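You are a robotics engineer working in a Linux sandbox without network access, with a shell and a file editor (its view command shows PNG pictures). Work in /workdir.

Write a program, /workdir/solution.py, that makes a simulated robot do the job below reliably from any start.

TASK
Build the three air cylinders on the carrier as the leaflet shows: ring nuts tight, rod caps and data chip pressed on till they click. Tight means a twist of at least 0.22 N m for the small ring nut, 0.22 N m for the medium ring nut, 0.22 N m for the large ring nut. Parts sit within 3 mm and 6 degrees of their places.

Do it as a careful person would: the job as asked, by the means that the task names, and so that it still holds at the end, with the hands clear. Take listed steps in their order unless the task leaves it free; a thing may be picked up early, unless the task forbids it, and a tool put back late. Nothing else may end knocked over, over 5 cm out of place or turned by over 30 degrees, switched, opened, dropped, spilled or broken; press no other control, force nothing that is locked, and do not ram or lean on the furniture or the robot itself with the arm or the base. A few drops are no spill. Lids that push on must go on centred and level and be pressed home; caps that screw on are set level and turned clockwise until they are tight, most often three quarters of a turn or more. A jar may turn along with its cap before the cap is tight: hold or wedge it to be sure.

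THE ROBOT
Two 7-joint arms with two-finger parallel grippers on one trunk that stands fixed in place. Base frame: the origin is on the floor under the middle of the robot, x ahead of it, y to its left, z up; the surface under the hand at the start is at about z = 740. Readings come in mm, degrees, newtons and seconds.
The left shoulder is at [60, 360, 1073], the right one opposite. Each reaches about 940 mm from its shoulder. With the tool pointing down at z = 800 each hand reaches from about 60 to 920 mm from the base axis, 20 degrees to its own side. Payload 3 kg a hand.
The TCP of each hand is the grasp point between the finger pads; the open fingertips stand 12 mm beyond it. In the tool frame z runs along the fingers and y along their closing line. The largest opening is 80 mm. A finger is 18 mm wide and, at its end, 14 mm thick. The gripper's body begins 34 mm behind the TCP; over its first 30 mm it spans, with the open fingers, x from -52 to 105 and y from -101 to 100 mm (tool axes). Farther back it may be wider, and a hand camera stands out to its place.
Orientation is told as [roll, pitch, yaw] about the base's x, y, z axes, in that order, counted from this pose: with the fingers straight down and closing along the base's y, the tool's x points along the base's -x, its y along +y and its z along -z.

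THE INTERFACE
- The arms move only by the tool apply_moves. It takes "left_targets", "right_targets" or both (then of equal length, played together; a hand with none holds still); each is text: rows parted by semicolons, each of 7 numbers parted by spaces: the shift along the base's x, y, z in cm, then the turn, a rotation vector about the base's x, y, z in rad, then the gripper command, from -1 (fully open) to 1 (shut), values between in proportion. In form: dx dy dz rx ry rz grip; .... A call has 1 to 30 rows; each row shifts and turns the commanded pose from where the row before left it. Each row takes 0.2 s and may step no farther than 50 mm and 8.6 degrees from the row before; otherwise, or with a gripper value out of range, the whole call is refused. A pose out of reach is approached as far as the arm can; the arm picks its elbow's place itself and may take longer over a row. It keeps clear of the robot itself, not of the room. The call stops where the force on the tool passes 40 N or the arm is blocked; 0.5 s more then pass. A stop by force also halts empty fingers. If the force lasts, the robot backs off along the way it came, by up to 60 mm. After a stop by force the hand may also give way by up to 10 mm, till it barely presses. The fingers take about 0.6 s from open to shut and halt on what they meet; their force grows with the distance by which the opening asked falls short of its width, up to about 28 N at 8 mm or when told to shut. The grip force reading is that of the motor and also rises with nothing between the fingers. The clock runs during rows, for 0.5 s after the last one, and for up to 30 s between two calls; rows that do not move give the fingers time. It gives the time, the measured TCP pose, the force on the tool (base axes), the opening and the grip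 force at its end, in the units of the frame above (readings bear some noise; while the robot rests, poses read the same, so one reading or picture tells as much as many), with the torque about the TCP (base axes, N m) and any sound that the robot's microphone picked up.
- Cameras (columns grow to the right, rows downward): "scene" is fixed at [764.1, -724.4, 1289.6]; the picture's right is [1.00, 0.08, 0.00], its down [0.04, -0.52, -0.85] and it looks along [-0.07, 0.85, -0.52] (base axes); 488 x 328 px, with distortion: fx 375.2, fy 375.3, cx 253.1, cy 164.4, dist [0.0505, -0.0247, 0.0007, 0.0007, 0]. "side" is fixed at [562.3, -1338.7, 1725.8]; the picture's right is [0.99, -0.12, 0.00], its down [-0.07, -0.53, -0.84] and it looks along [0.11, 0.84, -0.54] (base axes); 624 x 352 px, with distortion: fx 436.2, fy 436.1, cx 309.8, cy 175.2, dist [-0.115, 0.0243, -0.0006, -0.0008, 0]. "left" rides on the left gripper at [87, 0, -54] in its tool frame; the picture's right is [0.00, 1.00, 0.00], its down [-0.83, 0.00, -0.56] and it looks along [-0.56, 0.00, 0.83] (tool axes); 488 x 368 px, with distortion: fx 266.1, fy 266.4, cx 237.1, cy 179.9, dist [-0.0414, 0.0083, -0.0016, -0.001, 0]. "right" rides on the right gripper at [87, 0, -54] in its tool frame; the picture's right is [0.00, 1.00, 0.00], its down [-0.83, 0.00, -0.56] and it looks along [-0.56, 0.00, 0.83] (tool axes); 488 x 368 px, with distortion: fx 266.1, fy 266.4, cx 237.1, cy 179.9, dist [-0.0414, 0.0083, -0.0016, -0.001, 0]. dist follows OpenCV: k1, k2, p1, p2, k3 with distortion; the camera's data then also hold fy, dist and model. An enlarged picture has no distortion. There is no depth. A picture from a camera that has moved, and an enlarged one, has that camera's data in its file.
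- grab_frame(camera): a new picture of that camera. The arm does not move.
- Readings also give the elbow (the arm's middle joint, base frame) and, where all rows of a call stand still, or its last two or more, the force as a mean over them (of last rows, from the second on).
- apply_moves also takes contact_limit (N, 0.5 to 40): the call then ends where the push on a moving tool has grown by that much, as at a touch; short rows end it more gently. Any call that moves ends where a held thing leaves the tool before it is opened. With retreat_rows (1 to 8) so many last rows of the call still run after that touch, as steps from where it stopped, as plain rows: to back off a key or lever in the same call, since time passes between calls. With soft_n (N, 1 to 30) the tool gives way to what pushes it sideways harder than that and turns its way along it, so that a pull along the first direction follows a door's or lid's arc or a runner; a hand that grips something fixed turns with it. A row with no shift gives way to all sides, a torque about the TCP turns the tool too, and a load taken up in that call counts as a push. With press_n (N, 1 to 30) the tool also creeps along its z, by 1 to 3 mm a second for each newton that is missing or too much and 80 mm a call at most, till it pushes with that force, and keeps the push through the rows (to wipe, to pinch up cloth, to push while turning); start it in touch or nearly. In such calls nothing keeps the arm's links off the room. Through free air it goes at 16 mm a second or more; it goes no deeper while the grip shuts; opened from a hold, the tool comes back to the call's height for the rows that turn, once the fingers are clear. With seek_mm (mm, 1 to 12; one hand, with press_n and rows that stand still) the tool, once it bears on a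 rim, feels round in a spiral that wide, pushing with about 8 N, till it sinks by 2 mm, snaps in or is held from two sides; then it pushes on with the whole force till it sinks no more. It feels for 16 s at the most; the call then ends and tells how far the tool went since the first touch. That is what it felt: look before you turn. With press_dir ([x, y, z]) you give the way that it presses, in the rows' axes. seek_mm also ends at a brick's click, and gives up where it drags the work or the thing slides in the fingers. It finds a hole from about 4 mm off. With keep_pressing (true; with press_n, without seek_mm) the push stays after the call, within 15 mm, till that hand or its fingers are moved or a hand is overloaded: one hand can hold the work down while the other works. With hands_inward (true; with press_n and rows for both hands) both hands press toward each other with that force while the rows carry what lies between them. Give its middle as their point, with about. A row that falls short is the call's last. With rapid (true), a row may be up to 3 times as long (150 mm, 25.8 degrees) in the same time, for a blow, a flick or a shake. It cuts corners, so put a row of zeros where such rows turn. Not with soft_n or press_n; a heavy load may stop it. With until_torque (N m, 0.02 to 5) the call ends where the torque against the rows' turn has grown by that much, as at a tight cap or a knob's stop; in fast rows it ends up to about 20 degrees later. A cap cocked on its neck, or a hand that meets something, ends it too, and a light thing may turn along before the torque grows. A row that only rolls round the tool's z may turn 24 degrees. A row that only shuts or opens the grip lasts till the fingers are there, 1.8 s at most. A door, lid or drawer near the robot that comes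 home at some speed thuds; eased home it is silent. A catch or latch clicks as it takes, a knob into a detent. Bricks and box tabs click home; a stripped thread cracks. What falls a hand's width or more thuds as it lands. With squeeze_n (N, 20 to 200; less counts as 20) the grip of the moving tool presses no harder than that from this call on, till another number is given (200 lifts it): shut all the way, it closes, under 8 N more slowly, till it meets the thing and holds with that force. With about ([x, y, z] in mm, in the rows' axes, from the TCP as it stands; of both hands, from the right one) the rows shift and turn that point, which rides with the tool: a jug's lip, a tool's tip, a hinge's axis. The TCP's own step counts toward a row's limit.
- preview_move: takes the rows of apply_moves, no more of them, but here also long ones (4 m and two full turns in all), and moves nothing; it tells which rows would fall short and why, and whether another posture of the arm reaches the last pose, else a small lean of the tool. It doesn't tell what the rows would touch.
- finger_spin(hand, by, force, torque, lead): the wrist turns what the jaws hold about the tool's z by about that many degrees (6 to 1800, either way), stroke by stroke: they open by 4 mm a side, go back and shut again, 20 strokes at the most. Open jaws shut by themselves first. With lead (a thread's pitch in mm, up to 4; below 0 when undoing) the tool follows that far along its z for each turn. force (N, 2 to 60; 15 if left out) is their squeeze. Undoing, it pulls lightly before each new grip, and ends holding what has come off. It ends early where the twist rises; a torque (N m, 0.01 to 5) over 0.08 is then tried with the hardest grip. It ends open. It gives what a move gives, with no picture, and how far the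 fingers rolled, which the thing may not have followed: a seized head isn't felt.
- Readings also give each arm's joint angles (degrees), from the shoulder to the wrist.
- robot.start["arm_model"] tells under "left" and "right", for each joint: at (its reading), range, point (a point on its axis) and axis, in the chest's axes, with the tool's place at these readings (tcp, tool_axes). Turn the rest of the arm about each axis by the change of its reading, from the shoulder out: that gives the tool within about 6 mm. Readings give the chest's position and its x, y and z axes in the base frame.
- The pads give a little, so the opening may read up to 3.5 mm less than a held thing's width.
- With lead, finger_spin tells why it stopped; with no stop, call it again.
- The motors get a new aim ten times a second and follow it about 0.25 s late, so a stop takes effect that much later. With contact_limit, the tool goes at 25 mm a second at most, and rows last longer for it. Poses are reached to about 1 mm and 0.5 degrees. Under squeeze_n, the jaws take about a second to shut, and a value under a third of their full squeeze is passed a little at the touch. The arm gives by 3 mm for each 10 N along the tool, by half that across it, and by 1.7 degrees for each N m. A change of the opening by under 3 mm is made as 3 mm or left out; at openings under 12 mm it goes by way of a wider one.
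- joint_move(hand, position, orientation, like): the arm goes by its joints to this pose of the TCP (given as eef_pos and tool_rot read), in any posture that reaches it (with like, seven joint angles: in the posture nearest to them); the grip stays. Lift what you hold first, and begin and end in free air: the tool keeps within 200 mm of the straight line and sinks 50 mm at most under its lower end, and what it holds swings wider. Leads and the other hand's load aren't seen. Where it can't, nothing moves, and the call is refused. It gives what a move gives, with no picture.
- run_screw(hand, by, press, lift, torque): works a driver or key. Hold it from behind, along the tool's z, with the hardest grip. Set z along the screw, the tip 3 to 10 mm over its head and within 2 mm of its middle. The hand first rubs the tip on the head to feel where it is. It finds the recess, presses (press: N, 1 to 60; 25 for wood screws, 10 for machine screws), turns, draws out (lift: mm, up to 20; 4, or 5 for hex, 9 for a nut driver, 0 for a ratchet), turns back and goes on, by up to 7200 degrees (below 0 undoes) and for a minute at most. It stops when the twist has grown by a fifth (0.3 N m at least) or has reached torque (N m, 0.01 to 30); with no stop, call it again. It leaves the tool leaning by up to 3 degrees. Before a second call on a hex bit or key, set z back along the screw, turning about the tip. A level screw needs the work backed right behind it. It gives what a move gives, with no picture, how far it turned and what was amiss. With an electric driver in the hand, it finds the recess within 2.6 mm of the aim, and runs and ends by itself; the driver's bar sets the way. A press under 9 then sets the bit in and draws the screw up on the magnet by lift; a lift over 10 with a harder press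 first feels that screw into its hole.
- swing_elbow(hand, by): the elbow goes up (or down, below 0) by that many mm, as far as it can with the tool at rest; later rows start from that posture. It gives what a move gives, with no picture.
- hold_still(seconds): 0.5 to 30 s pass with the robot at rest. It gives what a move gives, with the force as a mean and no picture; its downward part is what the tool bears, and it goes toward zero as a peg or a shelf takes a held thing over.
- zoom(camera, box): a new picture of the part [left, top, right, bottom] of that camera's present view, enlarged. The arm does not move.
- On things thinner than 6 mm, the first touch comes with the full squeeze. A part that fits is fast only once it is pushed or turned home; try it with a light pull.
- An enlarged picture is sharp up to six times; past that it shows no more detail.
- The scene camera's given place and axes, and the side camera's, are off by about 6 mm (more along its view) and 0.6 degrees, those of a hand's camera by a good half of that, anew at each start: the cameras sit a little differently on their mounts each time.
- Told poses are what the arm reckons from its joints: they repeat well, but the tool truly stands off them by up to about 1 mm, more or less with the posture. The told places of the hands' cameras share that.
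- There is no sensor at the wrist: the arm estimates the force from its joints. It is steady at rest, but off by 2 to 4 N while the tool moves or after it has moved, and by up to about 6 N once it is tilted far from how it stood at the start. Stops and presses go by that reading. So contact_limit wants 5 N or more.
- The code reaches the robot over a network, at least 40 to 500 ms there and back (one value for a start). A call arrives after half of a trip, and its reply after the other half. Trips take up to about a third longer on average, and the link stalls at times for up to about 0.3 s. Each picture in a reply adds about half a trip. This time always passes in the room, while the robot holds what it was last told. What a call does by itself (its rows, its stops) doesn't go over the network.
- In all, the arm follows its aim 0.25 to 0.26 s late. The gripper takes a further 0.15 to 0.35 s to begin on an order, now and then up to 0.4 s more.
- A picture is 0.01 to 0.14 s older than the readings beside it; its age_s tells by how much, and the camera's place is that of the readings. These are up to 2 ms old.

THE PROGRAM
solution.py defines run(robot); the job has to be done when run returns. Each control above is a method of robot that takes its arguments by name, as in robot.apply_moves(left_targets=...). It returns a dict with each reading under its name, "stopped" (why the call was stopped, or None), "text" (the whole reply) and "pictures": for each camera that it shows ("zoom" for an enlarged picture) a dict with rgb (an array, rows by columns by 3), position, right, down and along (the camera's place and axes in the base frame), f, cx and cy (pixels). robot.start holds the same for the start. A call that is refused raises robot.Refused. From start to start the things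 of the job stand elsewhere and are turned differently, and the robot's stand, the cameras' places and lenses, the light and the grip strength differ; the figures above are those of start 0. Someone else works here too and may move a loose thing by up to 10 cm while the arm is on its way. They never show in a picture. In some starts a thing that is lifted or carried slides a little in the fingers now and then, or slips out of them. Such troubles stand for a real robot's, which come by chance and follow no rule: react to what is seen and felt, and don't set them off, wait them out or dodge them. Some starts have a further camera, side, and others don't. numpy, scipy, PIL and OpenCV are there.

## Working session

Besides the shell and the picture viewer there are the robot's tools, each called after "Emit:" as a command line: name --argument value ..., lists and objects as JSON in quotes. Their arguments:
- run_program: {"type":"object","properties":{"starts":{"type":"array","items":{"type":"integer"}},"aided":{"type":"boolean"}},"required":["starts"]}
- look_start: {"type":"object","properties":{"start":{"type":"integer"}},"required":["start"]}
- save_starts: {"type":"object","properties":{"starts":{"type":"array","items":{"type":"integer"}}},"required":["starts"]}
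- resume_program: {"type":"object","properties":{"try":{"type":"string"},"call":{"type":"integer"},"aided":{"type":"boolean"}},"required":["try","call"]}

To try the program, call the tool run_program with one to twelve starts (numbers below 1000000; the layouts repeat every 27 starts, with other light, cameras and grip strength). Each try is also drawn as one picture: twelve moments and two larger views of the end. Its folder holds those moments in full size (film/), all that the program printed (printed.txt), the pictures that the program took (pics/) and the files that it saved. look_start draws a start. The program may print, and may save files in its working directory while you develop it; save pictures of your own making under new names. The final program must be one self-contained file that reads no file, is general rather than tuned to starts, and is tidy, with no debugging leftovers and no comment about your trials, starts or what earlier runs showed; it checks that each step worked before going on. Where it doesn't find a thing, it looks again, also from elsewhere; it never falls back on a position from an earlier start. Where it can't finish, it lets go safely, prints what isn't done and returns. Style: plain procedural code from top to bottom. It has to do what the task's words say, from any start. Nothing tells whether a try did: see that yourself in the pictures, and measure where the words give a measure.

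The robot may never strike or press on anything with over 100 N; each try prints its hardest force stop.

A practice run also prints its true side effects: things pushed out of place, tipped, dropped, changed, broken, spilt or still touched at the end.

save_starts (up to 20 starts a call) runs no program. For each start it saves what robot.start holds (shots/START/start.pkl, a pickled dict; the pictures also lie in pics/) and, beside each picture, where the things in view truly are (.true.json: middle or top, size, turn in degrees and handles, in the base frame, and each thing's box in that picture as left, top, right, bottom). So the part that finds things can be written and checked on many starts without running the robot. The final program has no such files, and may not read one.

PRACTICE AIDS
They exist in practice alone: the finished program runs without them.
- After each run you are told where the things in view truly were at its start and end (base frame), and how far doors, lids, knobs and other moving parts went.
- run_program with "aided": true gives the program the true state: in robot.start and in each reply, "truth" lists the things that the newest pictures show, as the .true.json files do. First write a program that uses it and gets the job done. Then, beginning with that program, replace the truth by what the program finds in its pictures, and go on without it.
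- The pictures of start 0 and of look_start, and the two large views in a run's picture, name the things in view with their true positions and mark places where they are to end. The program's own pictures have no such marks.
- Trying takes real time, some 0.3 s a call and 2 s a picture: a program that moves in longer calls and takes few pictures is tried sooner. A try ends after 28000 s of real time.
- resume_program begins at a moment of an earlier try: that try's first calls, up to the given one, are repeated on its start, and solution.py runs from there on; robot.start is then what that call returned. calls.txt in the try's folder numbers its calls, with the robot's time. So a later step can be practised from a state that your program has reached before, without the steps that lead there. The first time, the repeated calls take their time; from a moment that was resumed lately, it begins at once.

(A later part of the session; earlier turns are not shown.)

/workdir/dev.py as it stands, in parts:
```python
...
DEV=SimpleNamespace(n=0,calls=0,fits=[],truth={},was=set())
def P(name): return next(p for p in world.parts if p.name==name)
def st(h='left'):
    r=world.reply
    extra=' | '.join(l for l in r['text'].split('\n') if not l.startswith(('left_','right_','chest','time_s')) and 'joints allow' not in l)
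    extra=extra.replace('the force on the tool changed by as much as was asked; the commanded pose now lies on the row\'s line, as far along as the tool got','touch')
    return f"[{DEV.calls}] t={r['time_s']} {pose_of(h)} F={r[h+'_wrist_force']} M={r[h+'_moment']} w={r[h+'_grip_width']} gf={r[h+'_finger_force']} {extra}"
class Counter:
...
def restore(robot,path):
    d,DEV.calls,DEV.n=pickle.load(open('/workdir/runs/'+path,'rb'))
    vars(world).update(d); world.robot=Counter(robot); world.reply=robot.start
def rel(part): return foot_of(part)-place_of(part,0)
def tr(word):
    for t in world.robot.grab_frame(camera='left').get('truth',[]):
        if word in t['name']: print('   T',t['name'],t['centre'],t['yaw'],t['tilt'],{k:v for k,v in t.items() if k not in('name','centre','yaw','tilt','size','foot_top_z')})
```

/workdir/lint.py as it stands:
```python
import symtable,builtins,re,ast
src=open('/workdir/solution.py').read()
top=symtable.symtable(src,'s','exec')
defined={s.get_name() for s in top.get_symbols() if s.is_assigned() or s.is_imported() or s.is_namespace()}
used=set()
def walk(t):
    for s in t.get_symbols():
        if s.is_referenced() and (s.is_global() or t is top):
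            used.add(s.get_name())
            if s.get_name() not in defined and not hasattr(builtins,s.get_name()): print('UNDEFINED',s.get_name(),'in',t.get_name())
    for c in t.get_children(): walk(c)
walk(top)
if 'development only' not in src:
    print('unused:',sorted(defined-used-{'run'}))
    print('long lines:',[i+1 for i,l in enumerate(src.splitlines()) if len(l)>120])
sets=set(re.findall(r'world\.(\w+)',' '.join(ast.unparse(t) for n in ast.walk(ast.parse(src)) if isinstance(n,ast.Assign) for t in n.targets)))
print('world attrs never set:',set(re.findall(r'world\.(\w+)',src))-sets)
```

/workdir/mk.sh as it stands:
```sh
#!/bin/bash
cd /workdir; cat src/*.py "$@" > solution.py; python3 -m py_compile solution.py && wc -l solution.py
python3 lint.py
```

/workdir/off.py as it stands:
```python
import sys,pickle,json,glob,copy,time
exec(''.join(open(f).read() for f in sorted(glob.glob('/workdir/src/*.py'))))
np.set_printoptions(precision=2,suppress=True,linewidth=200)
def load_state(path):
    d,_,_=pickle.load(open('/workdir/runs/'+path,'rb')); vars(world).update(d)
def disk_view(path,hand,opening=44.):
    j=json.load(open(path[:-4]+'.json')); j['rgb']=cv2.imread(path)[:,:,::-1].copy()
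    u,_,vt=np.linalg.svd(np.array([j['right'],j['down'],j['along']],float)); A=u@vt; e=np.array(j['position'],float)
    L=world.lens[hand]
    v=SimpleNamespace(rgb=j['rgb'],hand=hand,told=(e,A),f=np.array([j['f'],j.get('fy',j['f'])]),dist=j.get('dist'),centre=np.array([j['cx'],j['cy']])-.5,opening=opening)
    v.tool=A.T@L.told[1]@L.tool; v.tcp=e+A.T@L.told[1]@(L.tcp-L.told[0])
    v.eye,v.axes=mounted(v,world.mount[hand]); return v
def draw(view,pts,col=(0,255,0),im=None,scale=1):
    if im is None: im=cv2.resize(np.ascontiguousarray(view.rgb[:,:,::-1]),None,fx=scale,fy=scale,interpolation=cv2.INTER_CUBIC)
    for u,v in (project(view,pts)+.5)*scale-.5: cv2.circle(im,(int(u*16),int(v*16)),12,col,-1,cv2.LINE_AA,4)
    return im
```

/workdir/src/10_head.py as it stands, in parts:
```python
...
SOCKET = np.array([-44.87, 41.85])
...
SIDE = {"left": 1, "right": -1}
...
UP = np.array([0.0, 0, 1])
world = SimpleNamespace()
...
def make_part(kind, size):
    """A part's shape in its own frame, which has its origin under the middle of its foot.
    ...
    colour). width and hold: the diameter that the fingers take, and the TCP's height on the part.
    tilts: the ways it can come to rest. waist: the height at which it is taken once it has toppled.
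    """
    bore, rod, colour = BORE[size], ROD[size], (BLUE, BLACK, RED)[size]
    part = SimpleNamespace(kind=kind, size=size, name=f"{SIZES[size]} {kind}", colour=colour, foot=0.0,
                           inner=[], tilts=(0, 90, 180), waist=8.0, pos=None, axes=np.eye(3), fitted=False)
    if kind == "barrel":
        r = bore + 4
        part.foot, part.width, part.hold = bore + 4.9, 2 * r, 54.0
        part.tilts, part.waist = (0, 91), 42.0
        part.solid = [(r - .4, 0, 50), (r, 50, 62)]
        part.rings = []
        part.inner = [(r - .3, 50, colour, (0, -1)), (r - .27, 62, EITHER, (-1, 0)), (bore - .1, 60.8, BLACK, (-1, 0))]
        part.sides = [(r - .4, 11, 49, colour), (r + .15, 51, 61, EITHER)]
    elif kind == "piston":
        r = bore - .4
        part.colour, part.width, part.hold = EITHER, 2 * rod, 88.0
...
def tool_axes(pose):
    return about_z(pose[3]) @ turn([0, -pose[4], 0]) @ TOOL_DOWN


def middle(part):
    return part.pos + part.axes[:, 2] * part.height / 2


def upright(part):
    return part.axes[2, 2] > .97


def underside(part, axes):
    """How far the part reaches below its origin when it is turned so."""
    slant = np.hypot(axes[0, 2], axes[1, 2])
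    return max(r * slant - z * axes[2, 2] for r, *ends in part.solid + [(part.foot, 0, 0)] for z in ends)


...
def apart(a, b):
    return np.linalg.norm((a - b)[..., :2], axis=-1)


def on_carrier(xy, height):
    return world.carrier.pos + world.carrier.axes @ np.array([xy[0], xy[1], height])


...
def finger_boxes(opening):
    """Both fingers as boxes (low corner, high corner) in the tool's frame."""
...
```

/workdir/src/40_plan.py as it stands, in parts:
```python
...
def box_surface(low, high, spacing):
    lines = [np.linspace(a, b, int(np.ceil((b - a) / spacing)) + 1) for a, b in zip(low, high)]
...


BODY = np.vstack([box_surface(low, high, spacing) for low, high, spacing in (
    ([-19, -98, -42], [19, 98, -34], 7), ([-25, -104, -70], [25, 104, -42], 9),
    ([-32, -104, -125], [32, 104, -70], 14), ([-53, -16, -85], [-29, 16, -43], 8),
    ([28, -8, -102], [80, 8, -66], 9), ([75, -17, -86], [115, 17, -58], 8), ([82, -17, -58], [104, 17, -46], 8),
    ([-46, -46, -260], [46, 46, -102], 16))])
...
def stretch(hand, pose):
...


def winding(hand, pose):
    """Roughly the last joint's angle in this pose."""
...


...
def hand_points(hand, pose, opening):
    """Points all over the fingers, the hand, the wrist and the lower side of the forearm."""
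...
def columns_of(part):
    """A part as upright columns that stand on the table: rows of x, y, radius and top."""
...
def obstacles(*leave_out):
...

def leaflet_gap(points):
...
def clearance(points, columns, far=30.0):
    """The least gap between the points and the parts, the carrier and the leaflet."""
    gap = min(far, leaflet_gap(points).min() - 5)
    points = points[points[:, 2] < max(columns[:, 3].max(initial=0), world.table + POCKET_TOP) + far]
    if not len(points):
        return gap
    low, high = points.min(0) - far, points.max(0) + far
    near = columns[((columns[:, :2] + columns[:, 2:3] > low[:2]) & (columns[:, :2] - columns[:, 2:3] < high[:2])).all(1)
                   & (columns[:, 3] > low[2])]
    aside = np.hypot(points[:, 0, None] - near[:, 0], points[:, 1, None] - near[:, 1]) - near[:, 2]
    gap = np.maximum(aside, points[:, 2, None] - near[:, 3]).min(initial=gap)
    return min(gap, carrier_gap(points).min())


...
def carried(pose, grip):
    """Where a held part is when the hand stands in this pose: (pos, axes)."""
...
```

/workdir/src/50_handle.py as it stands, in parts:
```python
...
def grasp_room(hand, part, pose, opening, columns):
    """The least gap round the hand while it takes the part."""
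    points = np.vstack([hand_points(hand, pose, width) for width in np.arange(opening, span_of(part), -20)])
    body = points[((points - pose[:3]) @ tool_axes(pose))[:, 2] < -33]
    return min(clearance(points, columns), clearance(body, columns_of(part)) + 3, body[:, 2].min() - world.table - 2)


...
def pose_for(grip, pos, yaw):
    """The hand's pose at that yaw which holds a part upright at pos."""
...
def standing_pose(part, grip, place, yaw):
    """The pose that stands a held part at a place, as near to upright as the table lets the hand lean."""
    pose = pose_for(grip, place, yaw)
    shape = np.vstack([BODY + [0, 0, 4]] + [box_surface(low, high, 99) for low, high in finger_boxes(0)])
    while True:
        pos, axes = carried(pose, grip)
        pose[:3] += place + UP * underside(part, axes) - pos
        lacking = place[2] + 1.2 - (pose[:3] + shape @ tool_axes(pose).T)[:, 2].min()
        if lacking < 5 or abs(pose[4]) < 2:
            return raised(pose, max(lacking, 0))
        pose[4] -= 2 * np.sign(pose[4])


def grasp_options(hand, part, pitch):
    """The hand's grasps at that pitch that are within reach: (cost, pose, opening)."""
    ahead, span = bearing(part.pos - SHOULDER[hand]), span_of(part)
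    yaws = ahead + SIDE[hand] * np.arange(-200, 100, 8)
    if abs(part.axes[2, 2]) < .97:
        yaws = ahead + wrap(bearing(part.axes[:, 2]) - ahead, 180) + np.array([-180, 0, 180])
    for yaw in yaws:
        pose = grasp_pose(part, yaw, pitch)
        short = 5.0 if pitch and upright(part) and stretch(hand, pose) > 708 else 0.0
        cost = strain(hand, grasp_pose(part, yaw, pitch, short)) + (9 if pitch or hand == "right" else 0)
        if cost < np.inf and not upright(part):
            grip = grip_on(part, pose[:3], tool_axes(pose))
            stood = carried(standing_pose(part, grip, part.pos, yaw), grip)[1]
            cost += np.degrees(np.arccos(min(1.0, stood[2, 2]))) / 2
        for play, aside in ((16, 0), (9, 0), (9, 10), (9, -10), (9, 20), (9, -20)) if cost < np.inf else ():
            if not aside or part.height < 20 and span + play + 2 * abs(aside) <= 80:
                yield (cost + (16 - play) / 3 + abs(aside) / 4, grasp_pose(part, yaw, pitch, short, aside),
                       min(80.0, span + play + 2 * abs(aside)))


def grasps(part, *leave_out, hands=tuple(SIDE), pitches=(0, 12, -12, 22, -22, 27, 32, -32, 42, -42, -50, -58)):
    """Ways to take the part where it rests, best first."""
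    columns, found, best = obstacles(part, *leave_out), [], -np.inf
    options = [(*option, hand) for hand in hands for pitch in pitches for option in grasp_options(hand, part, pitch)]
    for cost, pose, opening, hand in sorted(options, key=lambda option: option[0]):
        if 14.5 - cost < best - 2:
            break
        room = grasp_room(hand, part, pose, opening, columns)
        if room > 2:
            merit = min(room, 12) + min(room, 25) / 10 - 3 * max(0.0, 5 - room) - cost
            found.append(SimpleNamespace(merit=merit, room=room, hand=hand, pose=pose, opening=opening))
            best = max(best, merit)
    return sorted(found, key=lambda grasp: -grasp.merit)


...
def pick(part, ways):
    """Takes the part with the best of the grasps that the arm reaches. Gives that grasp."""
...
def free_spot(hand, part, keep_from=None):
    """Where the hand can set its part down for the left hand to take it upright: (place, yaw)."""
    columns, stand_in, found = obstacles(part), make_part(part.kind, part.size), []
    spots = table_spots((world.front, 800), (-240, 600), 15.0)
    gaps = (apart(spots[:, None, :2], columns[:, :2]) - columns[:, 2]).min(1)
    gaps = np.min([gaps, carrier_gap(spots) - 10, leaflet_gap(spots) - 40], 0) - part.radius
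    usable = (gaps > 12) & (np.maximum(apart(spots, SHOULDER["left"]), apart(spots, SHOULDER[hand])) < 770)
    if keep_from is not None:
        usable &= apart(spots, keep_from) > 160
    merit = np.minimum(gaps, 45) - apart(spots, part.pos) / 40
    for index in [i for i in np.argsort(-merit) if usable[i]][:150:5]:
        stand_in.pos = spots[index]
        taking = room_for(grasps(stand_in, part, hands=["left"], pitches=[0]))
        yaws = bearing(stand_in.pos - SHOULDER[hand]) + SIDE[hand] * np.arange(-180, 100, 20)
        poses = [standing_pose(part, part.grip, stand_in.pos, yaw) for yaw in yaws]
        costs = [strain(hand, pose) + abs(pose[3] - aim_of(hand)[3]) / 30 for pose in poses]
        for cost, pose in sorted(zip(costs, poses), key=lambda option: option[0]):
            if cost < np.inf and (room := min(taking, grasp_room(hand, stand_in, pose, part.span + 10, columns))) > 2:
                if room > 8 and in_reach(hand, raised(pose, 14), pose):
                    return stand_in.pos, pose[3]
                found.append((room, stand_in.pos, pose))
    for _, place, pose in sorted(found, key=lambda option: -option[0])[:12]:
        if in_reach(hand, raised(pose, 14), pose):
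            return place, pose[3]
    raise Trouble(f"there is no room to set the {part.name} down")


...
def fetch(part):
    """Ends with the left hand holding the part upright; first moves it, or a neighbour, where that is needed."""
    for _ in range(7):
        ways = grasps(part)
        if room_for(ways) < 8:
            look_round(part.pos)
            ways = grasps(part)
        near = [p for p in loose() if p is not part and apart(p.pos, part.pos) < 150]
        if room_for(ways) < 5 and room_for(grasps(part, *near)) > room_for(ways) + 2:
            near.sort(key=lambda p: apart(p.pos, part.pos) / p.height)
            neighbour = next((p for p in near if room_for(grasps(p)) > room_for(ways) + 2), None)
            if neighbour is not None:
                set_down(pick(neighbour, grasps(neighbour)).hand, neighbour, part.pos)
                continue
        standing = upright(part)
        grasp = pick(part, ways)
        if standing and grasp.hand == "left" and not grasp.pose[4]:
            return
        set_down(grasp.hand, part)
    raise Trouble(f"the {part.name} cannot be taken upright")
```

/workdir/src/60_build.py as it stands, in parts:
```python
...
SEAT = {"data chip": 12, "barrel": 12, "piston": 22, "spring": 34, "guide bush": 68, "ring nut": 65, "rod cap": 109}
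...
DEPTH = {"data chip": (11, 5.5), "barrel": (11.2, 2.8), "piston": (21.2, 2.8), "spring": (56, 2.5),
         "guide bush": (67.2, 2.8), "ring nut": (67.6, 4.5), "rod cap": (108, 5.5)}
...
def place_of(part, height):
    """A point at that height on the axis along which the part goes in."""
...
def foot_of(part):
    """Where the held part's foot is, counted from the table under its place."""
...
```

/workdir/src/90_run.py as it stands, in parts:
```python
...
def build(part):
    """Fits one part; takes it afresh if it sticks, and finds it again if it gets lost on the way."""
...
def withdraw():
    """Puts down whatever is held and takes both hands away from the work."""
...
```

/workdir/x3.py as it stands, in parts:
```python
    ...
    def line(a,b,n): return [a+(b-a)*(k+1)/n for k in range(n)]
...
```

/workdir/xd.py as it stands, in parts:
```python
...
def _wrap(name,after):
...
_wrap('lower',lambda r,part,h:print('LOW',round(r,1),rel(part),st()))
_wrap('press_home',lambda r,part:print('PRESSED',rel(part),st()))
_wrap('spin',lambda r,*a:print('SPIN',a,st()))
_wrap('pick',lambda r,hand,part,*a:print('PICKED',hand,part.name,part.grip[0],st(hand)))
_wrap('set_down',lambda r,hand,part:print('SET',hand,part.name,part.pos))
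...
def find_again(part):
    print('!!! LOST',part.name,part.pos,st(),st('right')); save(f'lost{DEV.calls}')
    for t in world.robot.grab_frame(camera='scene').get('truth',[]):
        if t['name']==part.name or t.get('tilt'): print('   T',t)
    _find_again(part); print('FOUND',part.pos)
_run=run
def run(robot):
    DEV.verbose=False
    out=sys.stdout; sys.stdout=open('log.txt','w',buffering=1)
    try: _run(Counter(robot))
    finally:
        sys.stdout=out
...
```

```bash
cd /workdir && python3 - <<'EOF'
def sub(path,a,b):
    s=open(path).read(); assert s.count(a)==1,(path,a,s.count(a)); open(path,'w').write(s.replace(a,b))
F='src/50_handle.py'
sub(F,'''    return min(clearance(points, columns), clearance(body, columns_of(part)) + 3, body[:, 2].min() - world.table - 2)
''','''    if body[:, 2].min() < world.table + 4:
        return 0.0
    return min(clearance(points, columns), clearance(body, columns_of(part)) + 3)
''')
sub(F,'''    pose = pose_for(grip, place, yaw)
    shape = np.vstack([BODY + [0, 0, 4]] + [box_surface(low, high, 99) for low, high in finger_boxes(0)])
    while True:
        pos, axes = carried(pose, grip)
        pose[:3] += place + UP * underside(part, axes) - pos
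        lacking = place[2] + 1.2 - (pose[:3] + shape @ tool_axes(pose).T)[:, 2].min()
''','''    pose, tips = pose_for(grip, place, yaw), np.array([[9, 0, 12.2], [-9, 0, 12.2]])
    while True:
        pos, axes = carried(pose, grip)
        pose[:3] += place + UP * underside(part, axes) - pos
        down = -tool_axes(pose)[2]
        lacking = place[2] - pose[2] + max((tips @ down).max() + 1.2, (BODY @ down).max() + 5.5)
''')
sub(F,'''def grasp_options(hand, part, pitch):''','''def direct(hand, part, pitch):
    """Whether a part that is taken so can be fitted without being set down first."""
    return hand == "left" and not pitch and upright(part)


def grasp_options(hand, part, pitch):''')
sub(F,'''(9 if pitch or hand == "right" else 0)''','''(0 if direct(hand, part, pitch) else 9)''')
sub(F,'''            found.append(SimpleNamespace(merit=merit, room=room, hand=hand, pose=pose, opening=opening))
''','''            found.append(SimpleNamespace(merit=merit, room=room, hand=hand, pose=pose, opening=opening,
                                         direct=direct(hand, part, pose[4])))
''')
sub(F,'''        standing = upright(part)
        grasp = pick(part, ways)
        if standing and grasp.hand == "left" and not grasp.pose[4]:
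''','''        grasp = pick(part, ways)
        if grasp.direct:
''')
EOF
cat > seq1.py <<'EOF'
exec(open('/workdir/off.py').read())
import os
def state_of(k):
    for d in ('018','011','020'):
        f=f'{d}_start{k}/state_survey.pkl'
        if os.path.exists('/workdir/runs/'+f): return f
def load(k):
    load_state(state_of(k) if isinstance(k,int) else k)
    for i,p in enumerate(world.parts):
        q=make_part(p.kind,p.size)
        for a in ('pos','axes','fitted','grip','span'):
            if hasattr(p,a): setattr(q,a,getattr(p,a))
        world.parts[i]=q
    world.carrier.name='carrier'; world.leaflet.name='leaflet'
if __name__=='__main__':
  for k in [int(a) for a in sys.argv[1:]]:
    load(k); line=[]; t=time.time(); fit=[]
    for part in world.parts:
        w=grasps(part)
        if not w: line.append('NONE '+part.name)
        else:
            g=w[0]
            if g.room<8 or not g.direct: line.append(f'{part.name[0]}{part.kind.split()[-1]}:{g.hand[0]} p{g.pose[4]:.0f} w{winding(g.hand,g.pose):.0f} r{g.room:.0f} s{stretch(g.hand,g.pose):.0f}'+(f' o{g.opening-part.width:.0f}' if g.opening-part.width>16.1 else ''))
        pose=np.array([*place_of(part,DEPTH[part.kind][0]+part.hold),0,0])
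        c=obstacles(part,*[p for p in world.parts if p.fitted])
        pts=hand_points('left',pose,part.width+10); pts=pts[pts[:,2]>world.table+45]
        r=clearance(pts,c)
        if r<10: fit.append(f'{part.name} {r:.0f}')
        part.pos,part.axes,part.fitted=place_of(part,SEAT[part.kind]),world.carrier.axes,True
    print(k,f'{time.time()-t:.0f}s','; '.join(line),'| FIT',fit,flush=True)
EOF
python3 seq1.py $(seq 0 2 26) > tmp/seqA.txt 2>&1 & python3 seq1.py $(seq 1 2 26) > tmp/seqB.txt 2>&1; wait; cat tmp/seqA.txt tmp/seqB.txt | sort -n
```

```text
0 4s mbarrel:r p12 w0 r17 s679; snut:r p0 w-16 r28 s680; lnut:r p0 w-40 r29 s553; scap:r p0 w-0 r30 s568; mcap:r p0 w-0 r30 s660; lcap:l p-42 w-176 r25 s705 | FIT []
1 4s mbarrel:r p0 w-0 r29 s697; snut:r p22 w-0 r27 s691; lnut:r p0 w-0 r30 s601; mcap:r p0 w-0 r30 s689; lcap:l p27 w-0 r24 s707 | FIT []
2 4s mbarrel:r p12 w-0 r15 s683; lbarrel:r p0 w-0 r27 s655; lbush:l p22 w-8 r30 s703; snut:r p0 w16 r25 s694; lnut:r p0 w24 r28 s594; scap:r p0 w-24 r25 s620; mcap:r p0 w-0 r30 s590; lcap:l p-42 w-176 r27 s711 | FIT []
3 4s sbarrel:l p12 w0 r21 s705; mbarrel:r p12 w-8 r18 s683; mspring:r p0 w-0 r23 s560; lbush:l p12 w-0 r30 s684; snut:r p0 w-0 r30 s694; lnut:r p0 w-0 r30 s573; mcap:r p0 w-0 r30 s695; lcap:l p-42 w-176 r27 s711 | FIT []
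4 7s dchip:r p-12 w-64 r17 s676; sbarrel:l p22 w-0 r19 s706; mbarrel:r p0 w32 r26 s683; snut:r p0 w-0 r30 s694; lnut:r p0 w-0 r30 s595; scap:r p0 w-0 r30 s472; mcap:r p12 w0 r30 s675; lcap:l p12 w0 r30 s683 | FIT []
5 5s mbarrel:r p0 w-0 r29 s679; mspring:r p0 w56 r13 s591; snut:r p-32 w-184 r16 s709; lnut:r p0 w-0 r26 s589; scap:r p0 w-0 r30 s512; mcap:r p0 w-0 r30 s638 | FIT []
6 4s mbarrel:r p12 w-0 r12 s703; mspring:r p0 w-0 r30 s658; snut:r p22 w-0 r27 s698; lnut:r p0 w-0 r30 s585; mcap:r p22 w-0 r28 s703 | FIT []
7 5s mbarrel:r p12 w-0 r21 s702; snut:r p0 w-0 r23 s666; lnut:r p0 w-0 r30 s609; mcap:r p0 w-0 r30 s676; lcap:l p-50 w-200 r3 s710 | FIT []
8 4s mbarrel:r p12 w-0 r21 s693; mspring:r p0 w-8 r29 s671; snut:r p0 w-0 r30 s676; lnut:r p0 w-0 r30 s580; mcap:r p12 w-8 r30 s703 | FIT []
9 5s mbarrel:r p0 w-0 r29 s692; snut:r p22 w0 r29 s705; lnut:r p0 w-32 r28 s578; scap:r p0 w-56 r24 s602; mcap:r p0 w-0 r30 s584 | FIT []
10 4s mbarrel:r p12 w-0 r12 s678; lbarrel:r p0 w-0 r29 s636; mspring:r p0 w-0 r30 s685; snut:r p27 w0 r27 s713; lnut:r p0 w-0 r30 s593; mcap:r p0 w-0 r30 s704; lcap:l p27 w-32 r25 s704 | FIT []
11 15s dchip:l p0 w-128 r2 s575; mbarrel:l p32 w-0 r14 s716; lbush:l p12 w0 r30 s704; snut:r p12 w-0 r30 s675; lnut:r p0 w-0 r30 s559; mcap:r p12 w-0 r30 s707 | FIT []
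12 4s mbarrel:r p22 w-16 r14 s696; snut:r p0 w-0 r30 s677; lnut:r p0 w-0 r30 s556; scap:r p0 w-0 r30 s614; mcap:r p12 w-0 r30 s674; lcap:l p27 w0 r28 s714 | FIT []
13 4s sbarrel:l p12 w-8 r21 s694; mbarrel:r p0 w56 r19 s665; mspring:r p0 w-0 r30 s674; snut:r p27 w-16 r24 s704; lnut:r p0 w-0 r30 s594; mcap:r p0 w-0 r30 s708; lcap:l p12 w-0 r30 s699 | FIT ['small barrel 3', 'large barrel 7']
14 4s mspring:r p0 w-8 r29 s676; lbush:l p22 w-0 r30 s692; snut:r p0 w-0 r23 s696; lnut:r p0 w-0 r30 s609; mcap:r p0 w-0 r30 s635 | FIT []
15 4s mbarrel:r p27 w-0 r17 s707; snut:r p27 w-0 r27 s710; lnut:r p0 w-0 r30 s609; mcap:r p12 w-0 r30 s674 | FIT []
16 5s dchip:l p0 w80 r7 s531; mbarrel:r p32 w-0 r14 s706; mspring:r p0 w-56 r25 s704; lbush:l p27 w8 r26 s705; snut:r p0 w-0 r28 s700; lnut:r p0 w-0 r30 s605; mcap:r p12 w-0 r30 s708 | FIT []
17 4s sbarrel:l p12 w0 r21 s684; mbarrel:l p32 w0 r14 s709; snut:r p22 w24 r29 s706; lnut:r p0 w-0 r30 s583; mcap:r p0 w-0 r30 s678 | FIT []
18 4s mbarrel:l p-42 w-176 r17 s714; mspring:r p12 w-32 r12 s707; snut:r p12 w-24 r24 s696; lnut:r p0 w16 r30 s552; scap:r p0 w-0 r30 s589; mcap:r p12 w-0 r30 s674 | FIT []
19 4s mbarrel:r p0 w-0 r26 s695; mspring:r p0 w-0 r22 s570; snut:r p12 w-16 r25 s704; lnut:r p0 w-0 r30 s613; scap:r p0 w-0 r30 s505; mcap:r p0 w-0 r30 s676 | FIT []
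20 4s mbarrel:r p0 w-0 r29 s712; mspring:r p0 w-24 r25 s593; snut:r p0 w-24 r26 s670; lnut:r p0 w-0 r30 s555; mcap:r p0 w-0 r30 s647; lcap:l p12 w0 r30 s694 | FIT []
21 4s mbarrel:r p12 w-8 r14 s683; mspring:r p0 w-0 r30 s623; lbush:l p12 w0 r28 s697; snut:r p0 w-0 r30 s674; lnut:r p0 w-0 r30 s562; mcap:r p22 w-0 r28 s693; lcap:l p27 w0 r28 s707 | FIT []
22 4s sbarrel:l p12 w0 r21 s700; mbarrel:r p0 w-0 r26 s711; mspring:r p0 w-72 r26 s650; lbush:l p22 w0 r30 s695; snut:r p0 w-0 r30 s686; lnut:r p0 w8 r28 s568; scap:r p0 w-0 r30 s542; mcap:r p0 w-0 r30 s668 | FIT []
23 4s mbarrel:r p12 w0 r14 s680; lbush:l p27 w0 r29 s705; snut:r p0 w-0 r30 s687; lnut:r p0 w-24 r30 s607; mcap:r p0 w-0 r30 s635 | FIT []
24 4s mbarrel:r p12 w-0 r21 s691; snut:r p27 w-0 r14 s703; lnut:r p0 w-0 r30 s615; mcap:r p0 w-0 r30 s658 | FIT []
25 4s mbarrel:r p12 w-16 r21 s703; mspring:r p0 w-0 r30 s682; snut:r p12 w-0 r25 s706; lnut:r p0 w-0 r30 s624; mcap:r p0 w-0 r30 s678 | FIT []
26 5s sbarrel:l p12 w-0 r21 s678; mspring:r p27 w-24 r9 s676; lbush:l p27 w-0 r28 s706; snut:r p0 w-0 r30 s679; lnut:r p0 w-0 r30 s600; scap:r p0 w-0 r30 s488; mcap:r p12 w-8 r29 s694 | FIT []
```

```bash
cd /workdir && sed -i 's/part.foot, part.width, part.hold = bore + 4.9, 2 \* r, 54.0/part.foot, part.width, part.hold = bore + 4.9, 2 * r, 57.0/' src/10_head.py && cat > t1.py <<'EOF'
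exec(open('/workdir/seq1.py').read().split("if __name__")[0])
load('018_start7/state_medium_rod_cap.pkl'); part=world.parts[-1]; cols=obstacles(part)
for pitch in (-42,-50,-58):
  for c,pose,op in grasp_options('left',part,pitch):
    pts=hand_points('left',pose,op); loc=(pts-pose[:3])@tool_axes(pose); body=pts[loc[:,2]<-33]
    lg=leaflet_gap(pts)
    if winding('left',pose)<-185: print(pitch,round(winding('left',pose)),round(c,1),op,'stretch',round(stretch('left',pose)),'leaf',round(lg.min()-5,1),loc[lg.argmin()],'own',round(clearance(body,columns_of(part))+3,1),'table',round(body[:,2].min()-world.table,1))
EOF
python3 t1.py
```

```text
-42 -200 21.5 39.92 stretch 713 leaf -0.4 [ 19.  70. -34.] own 2.6 table 14.6
-42 -200 23.9 32.92 stretch 713 leaf -0.4 [ 19.  70. -34.] own 2.6 table 14.6
-42 -200 26.4 52.92 stretch 710 leaf -0.8 [ 19.  56. -34.] own 2.2 table 14.6
-42 -201 26.4 52.92 stretch 717 leaf -0.9 [ 19.  77. -34.] own 2.1 table 14.6
-42 -199 28.9 72.92 stretch 706 leaf -14.3 [10.   57.46 -6.3 ] own 2.5 table 14.6
-42 -201 28.9 72.92 stretch 720 leaf -0.2 [ 19.  91. -34.] own 2.8 table 14.6
-42 -192 20.2 39.92 stretch 711 leaf -8.3 [ 19.  77. -34.] own -5.3 table 14.6
-42 -192 22.5 32.92 stretch 711 leaf -8.3 [ 19.  77. -34.] own -5.3 table 14.6
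-42 -191 25.0 52.92 stretch 709 leaf -8.5 [ 19.  63. -34.] own -5.5 table 14.6
-42 -193 25.0 52.92 stretch 713 leaf -8.4 [ 19.  84. -34.] own -5.4 table 14.6
-42 -191 27.5 72.92 stretch 707 leaf -19.8 [ 11.    61.46 -15.  ] own -5.4 table 14.6
-42 -193 27.5 72.92 stretch 715 leaf -8.6 [ 19.  91. -34.] own -5.6 table 14.6
-42 -185 26.6 72.92 stretch 712 leaf -17.8 [ 19.  98. -34.] own -14.8 table 14.6
-50 -200 21.5 39.92 stretch 710 leaf 3.1 [ 19.  63. -34.] own 6.1 table 4.8
-50 -200 23.9 32.92 stretch 710 leaf 3.1 [ 19.  63. -34.] own 6.1 table 4.8
-50 -200 26.4 52.92 stretch 706 leaf 1.9 [ 11.    53.46 -22.  ] own 5.7 table 4.8
-50 -201 26.4 52.92 stretch 713 leaf 2.9 [ 19.  77. -34.] own 5.9 table 4.8
-50 -199 28.9 72.92 stretch 703 leaf -13.9 [10.   57.46 -6.3 ] own 6.2 table 4.8
-50 -201 28.9 72.92 stretch 716 leaf 2.4 [ 19.  84. -34.] own 5.4 table 4.8
-50 -192 20.5 39.92 stretch 709 leaf -4.8 [ 19.  70. -34.] own -1.8 table 4.8
-50 -192 22.9 32.92 stretch 709 leaf -4.8 [ 19.  70. -34.] own -1.8 table 4.8
-50 -191 25.4 52.92 stretch 707 leaf -4.7 [ 19.  63. -34.] own -1.7 table 4.8
-50 -193 25.4 52.92 stretch 711 leaf -4.8 [ 19.  77. -34.] own -1.8 table 4.8
-50 -191 27.9 72.92 stretch 705 leaf -19.7 [ 11.    61.46 -15.  ] own -1.8 table 4.8
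-50 -193 27.9 72.92 stretch 713 leaf -4.7 [ 19.  91. -34.] own -1.7 table 4.8
-50 -185 27.2 72.92 stretch 710 leaf -14.0 [ 19.  98. -34.] own -11.0 table 4.8
-58 -200 22.6 39.92 stretch 709 leaf 5.2 [ 19.  63. -34.] own 8.2 table -5.1
-58 -200 24.9 32.92 stretch 709 leaf 5.2 [ 19.  63. -34.] own 8.2 table -5.1
-58 -200 27.4 52.92 stretch 706 leaf 2.5 [ 11.    53.46 -22.  ] own 8.6 table -5.1
-58 -201 27.4 52.92 stretch 712 leaf 5.9 [ 19.  77. -34.] own 8.9 table -5.1
-58 -199 29.9 72.92 stretch 703 leaf -13.6 [10.   57.46 -6.3 ] own 8.1 table -5.1
-58 -201 29.9 72.92 stretch 716 leaf 5.4 [ 19.  84. -34.] own 8.4 table -5.1
-58 -192 22.3 39.92 stretch 711 leaf -1.7 [ 19.  70. -34.] own 1.3 table -5.1
-58 -192 24.7 32.92 stretch 711 leaf -1.7 [ 19.  70. -34.] own 1.3 table -5.1
-58 -191 27.2 52.92 stretch 709 leaf -1.9 [ 19.  56. -34.] own 1.1 table -5.1
-58 -193 27.2 52.92 stretch 712 leaf -1.8 [ 19.  77. -34.] own 1.2 table -5.1
-58 -191 29.7 72.92 stretch 707 leaf -19.6 [ 11.    61.46 -15.  ] own 1.2 table -5.1
-58 -193 29.7 72.92 stretch 714 leaf -1.7 [ 19.  91. -34.] own 1.3 table -5.1
-58 -185 29.7 72.92 stretch 714 leaf -10.9 [ 19.  98. -34.] own -7.9 table -17.4
```

```bash
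cd /workdir && python3 - <<'EOF'
def sub(path,a,b):
    s=open(path).read(); assert s.count(a)==1,(path,a,s.count(a)); open(path,'w').write(s.replace(a,b))
sub('dev.py','''    vars(world).update(d); world.robot=Counter(robot); world.reply=robot.start
''','''    vars(world).update(d); world.robot=Counter(robot); world.reply=robot.start
    for i,p in enumerate(world.parts):
        q=make_part(p.kind,p.size); q.span=q.width
        for a in ('pos','axes','fitted','grip','span'):
            if hasattr(p,a): setattr(q,a,getattr(p,a))
        world.parts[i]=q
        for h in SIDE:
            if world.held[h] is p: world.held[h]=q
    world.carrier.name='carrier'; world.leaflet.name='leaflet'
''')
sub('dev.py',"def rel(part): return foot_of(part)-place_of(part,0)","def rel(part): return foot_of(part)")
sub('xd.py','''_wrap('press_home',lambda r,part:print('PRESSED',rel(part),st()))''','''_wrap('press',lambda r,*f:print('PRESSED',f,st()))
_wrap('centre',lambda r,part,g,n:print('CENTRED',g,n,rel(part)))
_wrap('look_round',lambda r,p:print('!! LOOKED ROUND',p))''')
sub('xd.py','''_wrap('pick',lambda r,hand,part,*a:print('PICKED',hand,part.name,part.grip[0],st(hand)))''','''_wrap('pick',lambda r,part,*a:print('PICKED',r.hand,part.name,f'room {r.room:.0f}',part.grip[0],st(r.hand)))''')
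sub('xd.py','''lambda r,hand,part:print('SET\'''','''lambda r,hand,part,*a:print('SET\'''')
s=open('xd.py').read()
s=s.replace("print('FOUND',part.pos)","print('!!! FOUND',part.name,middle(part),part.axes[:,2])")
s=s.replace('''_run=run
def run(robot):
    DEV.verbose=False
    out=sys.stdout; sys.stdout=open('log.txt','w',buffering=1)
    try: _run(Counter(robot))''','''_run=run
def job(robot): _run(Counter(robot))
def run(robot):
    DEV.verbose=False
    out=sys.stdout; sys.stdout=open('log.txt','w',buffering=1)
    try: job(robot)''')
open('xd.py','w').write(s)
sub('src/50_handle.py','''        usable &= apart(spots, keep_from) > 160
''','''        usable &= (apart(spots, keep_from) > 160) & (apart(spots, on_carrier(SOCKET, 0)) > 160)
''')
EOF
cat > x9.py <<'EOF'
def job(robot):
    restore(robot,'018_start7/state_medium_rod_cap.pkl'); DEV.verbose=True
    build(P('large rod cap')); withdraw()
EOF
./mk.sh dev.py xd.py x9.py
```

```text
1687 solution.py
world attrs never set: set()
```

Emit:
resume_program --try "018_start7" --call 412 --aided true

```text
start 7: the program ran to its end; ended at 1144 s after 37 calls; force stops 0; side effects: none; picture: runs/022_start7/film.png
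truly, at the start (base frame, mm): small barrel middle [803.0, 373.0, 771.0], turned -98.0 degrees; small piston middle [642.0, 23.0, 788.0], turned -58.0 degrees; small spring middle [642.0, 428.0, 757.0], turned -70.0 degrees; small guide bush middle [623.0, 374.0, 751.0], turned -84.0 degrees; medium barrel middle [838.0, -85.0, 771.0], turned -92.0 degrees; medium piston middle [554.0, 237.0, 788.0], turned -68.0 degrees; medium spring middle [753.0, -30.0, 757.0], turned -122.0 degrees; medium guide bush middle [738.0, 454.0, 751.0], turned -78.0 degrees; large barrel middle [685.0, -50.0, 771.0], turned -78.0 degrees; large piston middle [734.0, 364.0, 788.0], turned -122.0 degrees; large spring middle [620.0, -186.0, 757.0], turned -66.0 degrees; large guide bush middle [812.0, 458.0, 751.0], turned -116.0 degrees; small ring nut middle [772.0, -137.0, 748.0], turned -109.0 degrees; small rod cap middle [574.0, -156.0, 748.0], turned -104.0 degrees; medium ring nut middle [621.0, 563.0, 748.0], turned -52.0 degrees; medium rod cap middle [802.0, -218.0, 748.0], turned -103.0 degrees
truly, at the end (base frame, mm): small barrel middle [766.0, 242.0, 783.0], turned -90.0 degrees; small piston middle [766.0, 243.0, 810.0], turned -29.0 degrees; small guide bush middle [766.0, 242.0, 819.0], turned -85.0 degrees; medium barrel middle [766.0, 160.0, 783.0], turned -89.0 degrees; medium piston middle [766.0, 160.0, 810.0], turned -54.0 degrees; medium guide bush middle [766.0, 160.0, 819.0], turned -85.0 degrees; large barrel middle [766.0, 68.0, 783.0], turned -89.0 degrees; large piston middle [766.0, 68.0, 810.0], turned -113.0 degrees; large guide bush middle [766.0, 68.0, 819.0], turned -122.0 degrees; small ring nut middle [766.0, 242.0, 813.0], turned -91.0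 degrees; small rod cap middle [766.0, 243.0, 858.0], turned -58.0 degrees; medium ring nut middle [766.0, 160.0, 813.0], turned -92.0 degrees; medium rod cap middle [766.0, 160.0, 858.0], turned -64.0 degrees; large ring nut middle [766.0, 68.0, 813.0], turned -70.0 degrees; large rod cap middle [766.0, 68.0, 858.0], turned -69.0 degrees; data chip middle [721.0, 202.0, 761.0], turned -12.0 degrees
!! LOOKED ROUND [930.75 523.34 740.17]
cpu 5
```

```bash
cd /workdir && cut -c1-230 runs/022_start7/log.txt; ls runs/022_start7/film runs/022_start7/pics | head -50
```

```text
   fit 132 large rod cap sup=1.00 pos=[931.17 522.48 740.17] d=[ 0.42 -0.85 -0.  ] tilt=[ 0. -0.] yaw=-0.0
!! LOOKED ROUND [930.75 523.34 740.17]
   fit 133 large rod cap sup=1.00 pos=[931.25 521.55 740.17] d=[ 0.08 -0.93 -0.  ] tilt=[-0. -0.] yaw=-0.0
   fit 134 large rod cap sup=1.00 pos=[931.06 521.14 740.17] d=[-0.08  0.21 -0.  ] tilt=[-0. -0.] yaw=-0.0
   fit 135 large rod cap (held) sup=1.00 pos=[930.94 521.22 754.03] d=[-0.02 -0.01 -0.34] tilt=[ 0. -0.] yaw=-0.0
PICKED left large rod cap room 2 [-8.89 -0.21 17.48] [423] t=1090.9 [ 923.4   522.3   772.1  -189.23  -49.8 ] F=[-0.1, -0.5, 3.5] M=[0.19, 0.43, -0.07] w=22.7 gf=42.8 
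   fit 136 large rod cap (held) sup=1.00 pos=[793.51 554.59 754.27] d=[ 0.07  0.05 -0.12] tilt=[0.23 0.26] yaw=24.4
SET left large rod cap [793.98 554.7  740.17]
   fit 137 large rod cap sup=1.00 pos=[794.23 553.91 740.17] d=[ 0.25 -0.79 -0.  ] tilt=[0. 0.] yaw=24.3
   fit 138 large rod cap sup=0.98 pos=[794.1  553.65 740.17] d=[-0.16 -0.15 -0.  ] tilt=[0. 0.] yaw=24.3
   fit 139 large rod cap (held) sup=1.00 pos=[794.98 554.1  754.58] d=[ 0.78  0.25 -0.6 ] tilt=[-0.02 -0.01] yaw=24.3
PICKED left large rod cap room 30 [-0.59 -0.05 17.23] [438] t=1118.6 [794.3 554.  771.8  15.3   0.3] F=[0.8, 0.8, 0.0] M=[0.17, 0.23, 0.01] w=22.9 gf=42.6 
   fit 140 large rod cap (held) sup=1.00 pos=[766.4   69.06 870.12] d=[-0.16 -0.02  0.15] tilt=[-0.02 -0.21] yaw=9.4
LINED large rod cap [  0.41   0.07 123.15] [-0.44 -0.07 17.08] [441] t=1127.3 [766.2  68.9 880.4   0.4   0.2] F=[-0.1, -1.0, -0.3] M=[0.36, 0.08, -0.06] w=22.9 gf=42.8 
CENTRED 118 [0. 0.] [  0.41   0.07 123.15]
LOW 1.5 [  0.31  -0.03 109.55] [442] t=1130.4 [766.1  68.8 866.8   0.4   0.2] F=[-0.2, 0.8, 4.9] M=[0.07, -0.07, 0.02] w=22.9 gf=43.0 
!  [443] None ['heard: snap']
PRESSED (15, 22) [444] t=1134.1 [766.6  68.4 865.9   0.4   0.4] F=[0.9, 0.3, 9.7] M=[0.09, 0.33, 0.06] w=22.9 gf=42.2 
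   fit 141 large rod cap sup=0.80 pos=[766.45  68.59 849.33] d=[ 0.16 -0.17  0.16] tilt=[0. 0.] yaw=0.2
   fit 142 large rod cap sup=0.81 pos=[766.59  68.66 849.17] d=[ 0.3 -0.1  0. ] tilt=[-0.  0.] yaw=0.2
== state large_rod_cap at call 448
runs/022_start7/film:
00_1064s.png
01_1064s.png
02_1064s.png
03_1125s.png
04_1125s.png
05_1125s.png
06_1125s.png
07_1125s.png
08_1125s.png
09_1144s.png
10_1144s.png
11_1144s.png

runs/022_start7/pics:
466_zoom.json
466_zoom.png
468_zoom.json
468_zoom.png
472_zoom.json
472_zoom.png
475_zoom.json
475_zoom.png
477_zoom.json
477_zoom.png
480_zoom.json
480_zoom.png
487_zoom.json
487_zoom.png
490_zoom.json
490_zoom.png
492_zoom.json
492_zoom.png
495_zoom.json
495_zoom.png
502_zoom.json
502_zoom.png
503_zoom.json
503_zoom.png
```

View /workdir/runs/022_start7/film.png

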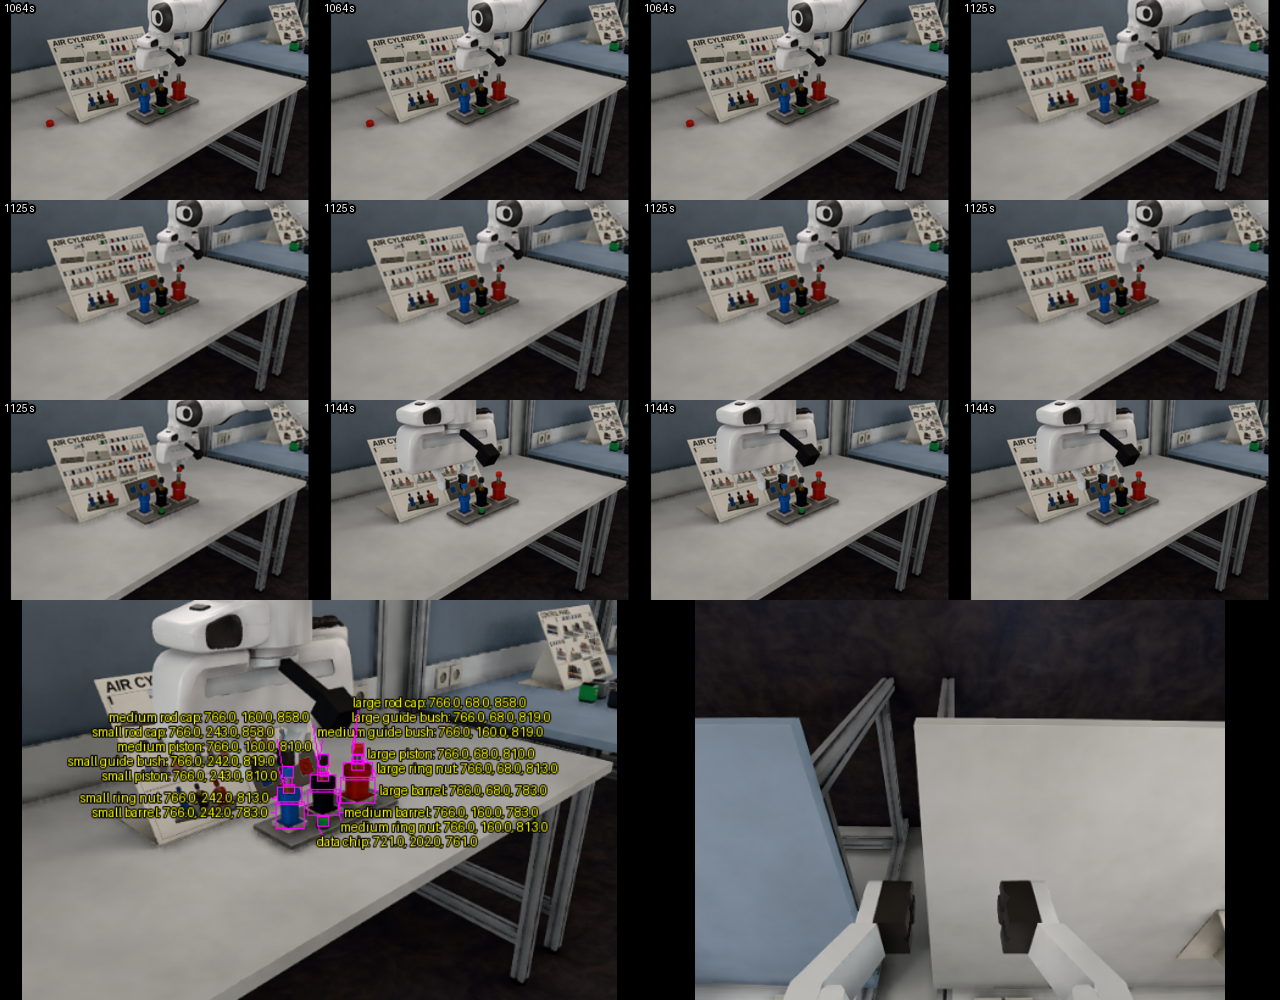

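```bash
cd /workdir && sed -i 's/gap = min(far, leaflet_gap(points).min() - 5)/gap = min(far, leaflet_gap(points).min() - 2)/' src/40_plan.py && grep -n "== state" runs/018_start{11,14,6}/log.txt | head -20; cat > x9.py <<'EOF'
def job(robot):
    k=int(os.getcwd().split('start')[-1]); DEV.verbose=True
    if k==11:
        restore(robot,'018_start11/state_survey.pkl'); build(P('data chip'))
    if k==14:
        restore(robot,'018_start14/state_lost120.pkl'); find_again(P('small piston')); build(P('small piston'))
    if k==6:
        restore(robot,'018_start6/state_lost52.pkl'); find_again(P('data chip')); build(P('data chip'))
EOF
./mk.sh dev.py xd.py x9.py
```

```text
runs/018_start11/log.txt:2:== state survey at call 64
runs/018_start14/log.txt:2:== state survey at call 46
runs/018_start14/log.txt:14:== state data_chip at call 64
runs/018_start14/log.txt:24:== state small_barrel at call 80
runs/018_start14/log.txt:34:== state medium_barrel at call 96
runs/018_start14/log.txt:44:== state large_barrel at call 112
runs/018_start14/log.txt:52:== state lost120 at call 120
runs/018_start6/log.txt:8:== state survey at call 49
runs/018_start6/log.txt:12:== state lost52 at call 52
1692 solution.py
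world attrs never set: set()
```

Emit:
resume_program --try "018_start14" --call 120 --aided true

```text
start 14: the program ran to its end; ended at 259 s after 45 calls; force stops 0; side effects: none; picture: runs/023_start14/film.png
truly, at the start (base frame, mm): small barrel middle [800.0, 381.0, 771.0], turned -88.0 degrees; small piston middle [616.0, -90.0, 788.0], turned -65.0 degrees; small spring middle [847.0, 469.0, 757.0], turned -79.0 degrees; small guide bush middle [615.0, 449.0, 751.0], turned -83.0 degrees; medium barrel middle [696.0, -55.0, 771.0], turned -111.0 degrees; medium piston middle [666.0, 324.0, 788.0], turned -60.0 degrees; medium spring middle [764.0, -80.0, 757.0], turned -61.0 degrees; medium guide bush middle [764.0, 467.0, 751.0], turned -81.0 degrees; large barrel middle [616.0, 22.0, 771.0], turned -96.0 degrees; large piston middle [740.0, 362.0, 788.0], turned -67.0 degrees; large spring middle [589.0, -157.0, 757.0], turned -121.0 degrees; large guide bush middle [895.0, 354.0, 751.0], turned -120.0 degrees; small ring nut middle [813.0, -168.0, 748.0], turned -99.0 degrees; small rod cap middle [649.0, -134.0, 748.0], turned -59.0 degrees; medium ring nut middle [647.0, 591.0, 748.0], turned -64.0 degrees; medium rod cap middle [738.0, -137.0, 748.0], turned -108.0 degrees
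truly, at the end (base frame, mm): small barrel middle [766.0, 242.0, 783.0], turned -90.0 degrees; small piston middle [766.0, 242.0, 810.0], turned -56.0 degrees; small spring middle [847.0, 469.0, 757.0], turned -79.0 degrees; small guide bush middle [615.0, 449.0, 751.0], turned -83.0 degrees; medium barrel middle [766.0, 160.0, 783.0], turned -90.0 degrees; medium piston middle [666.0, 324.0, 788.0], turned -60.0 degrees; medium spring middle [764.0, -80.0, 757.0], turned -61.0 degrees; medium guide bush middle [764.0, 467.0, 751.0], turned -81.0 degrees; large barrel middle [766.0, 68.0, 783.0], turned -90.0 degrees; large piston middle [740.0, 362.0, 788.0], turned -67.0 degrees; large spring middle [589.0, -157.0, 757.0], turned -121.0 degrees; large guide bush middle [895.0, 354.0, 751.0], turned -120.0 degrees; small ring nut middle [813.0, -168.0, 748.0], turned -99.0 degrees; small rod cap middle [649.0, -134.0, 748.0], turned -59.0 degrees; medium ring nut middle [647.0, 591.0, 748.0], turned -64.0 degrees; medium rod cap middle [738.0, -137.0, 748.0], turned -108.0 degrees
!!! LOST small piston [617.51 -85.42 844.68] [120] t=167.4 [618.1 -85.4 933.5 -38.4  -0.1] F=[2.1, 1.3, 0.1] M=[-0.01, 0.2, -0.09] w=0.0 gf=26.9 stopped in row 6 (left ha
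!! LOOKED ROUND [617.51 -85.42 844.68]
!!! FOUND small piston [682.51 -61.12 749.05] [ 0.92  0.38 -0.09]
cpu 20
```

Emit:
resume_program --try "018_start11" --call 64 --aided true

```text
start 11: the program ran to its end; ended at 212 s after 47 calls; force stops 0; side effects: none; picture: runs/024_start11/film.png
truly, at the start (base frame, mm): small barrel middle [772.0, 342.0, 771.0], turned -108.0 degrees; small piston middle [714.0, -63.0, 788.0], turned -90.0 degrees; small spring middle [620.0, 485.0, 757.0], turned -70.0 degrees; small guide bush middle [634.0, 377.0, 751.0], turned -75.0 degrees; medium barrel middle [898.0, 63.0, 771.0], turned -75.0 degrees; medium piston middle [652.0, 316.0, 788.0], turned -94.0 degrees; medium spring middle [582.0, -24.0, 757.0], turned -94.0 degrees; medium guide bush middle [698.0, 459.0, 751.0], turned -58.0 degrees; large barrel middle [627.0, 34.0, 771.0], turned -109.0 degrees; large piston middle [706.0, 387.0, 788.0], turned -77.0 degrees; large spring middle [632.0, -70.0, 757.0], turned -104.0 degrees; large guide bush middle [881.0, 408.0, 751.0], turned -121.0 degrees; small ring nut middle [827.0, -159.0, 748.0], turned -112.0 degrees; small rod cap middle [646.0, -172.0, 748.0], turned -116.0 degrees; medium ring nut middle [740.0, 595.0, 748.0], turned -105.0 degrees; medium rod cap middle [885.0, -260.0, 748.0], turned -113.0 degrees
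truly, at the end (base frame, mm): small barrel middle [772.0, 342.0, 771.0], turned -108.0 degrees; small piston middle [714.0, -63.0, 788.0], turned -90.0 degrees; small spring middle [620.0, 485.0, 757.0], turned -70.0 degrees; small guide bush middle [634.0, 377.0, 751.0], turned -75.0 degrees; medium barrel middle [898.0, 63.0, 771.0], turned -75.0 degrees; medium piston middle [582.0, 119.0, 788.0], turned -94.0 degrees; medium spring middle [582.0, -24.0, 757.0], turned -94.0 degrees; medium guide bush middle [698.0, 459.0, 751.0], turned -58.0 degrees; large barrel middle [627.0, 34.0, 771.0], turned -109.0 degrees; large piston middle [706.0, 387.0, 788.0], turned -77.0 degrees; large spring middle [632.0, -70.0, 757.0], turned -104.0 degrees; large guide bush middle [881.0, 408.0, 751.0], turned -121.0 degrees; small ring nut middle [827.0, -159.0, 748.0], turned -112.0 degrees; small rod cap middle [646.0, -172.0, 748.0], turned -116.0 degrees; medium ring nut middle [740.0, 595.0, 748.0], turned -105.0 degrees; medium rod cap middle [885.0, -260.0, 748.0], turned -113.0 degrees
!! LOOKED ROUND [711.49 317.02 740.12]
!! LOOKED ROUND [711.26 316.6  740.12]
cpu 25
```

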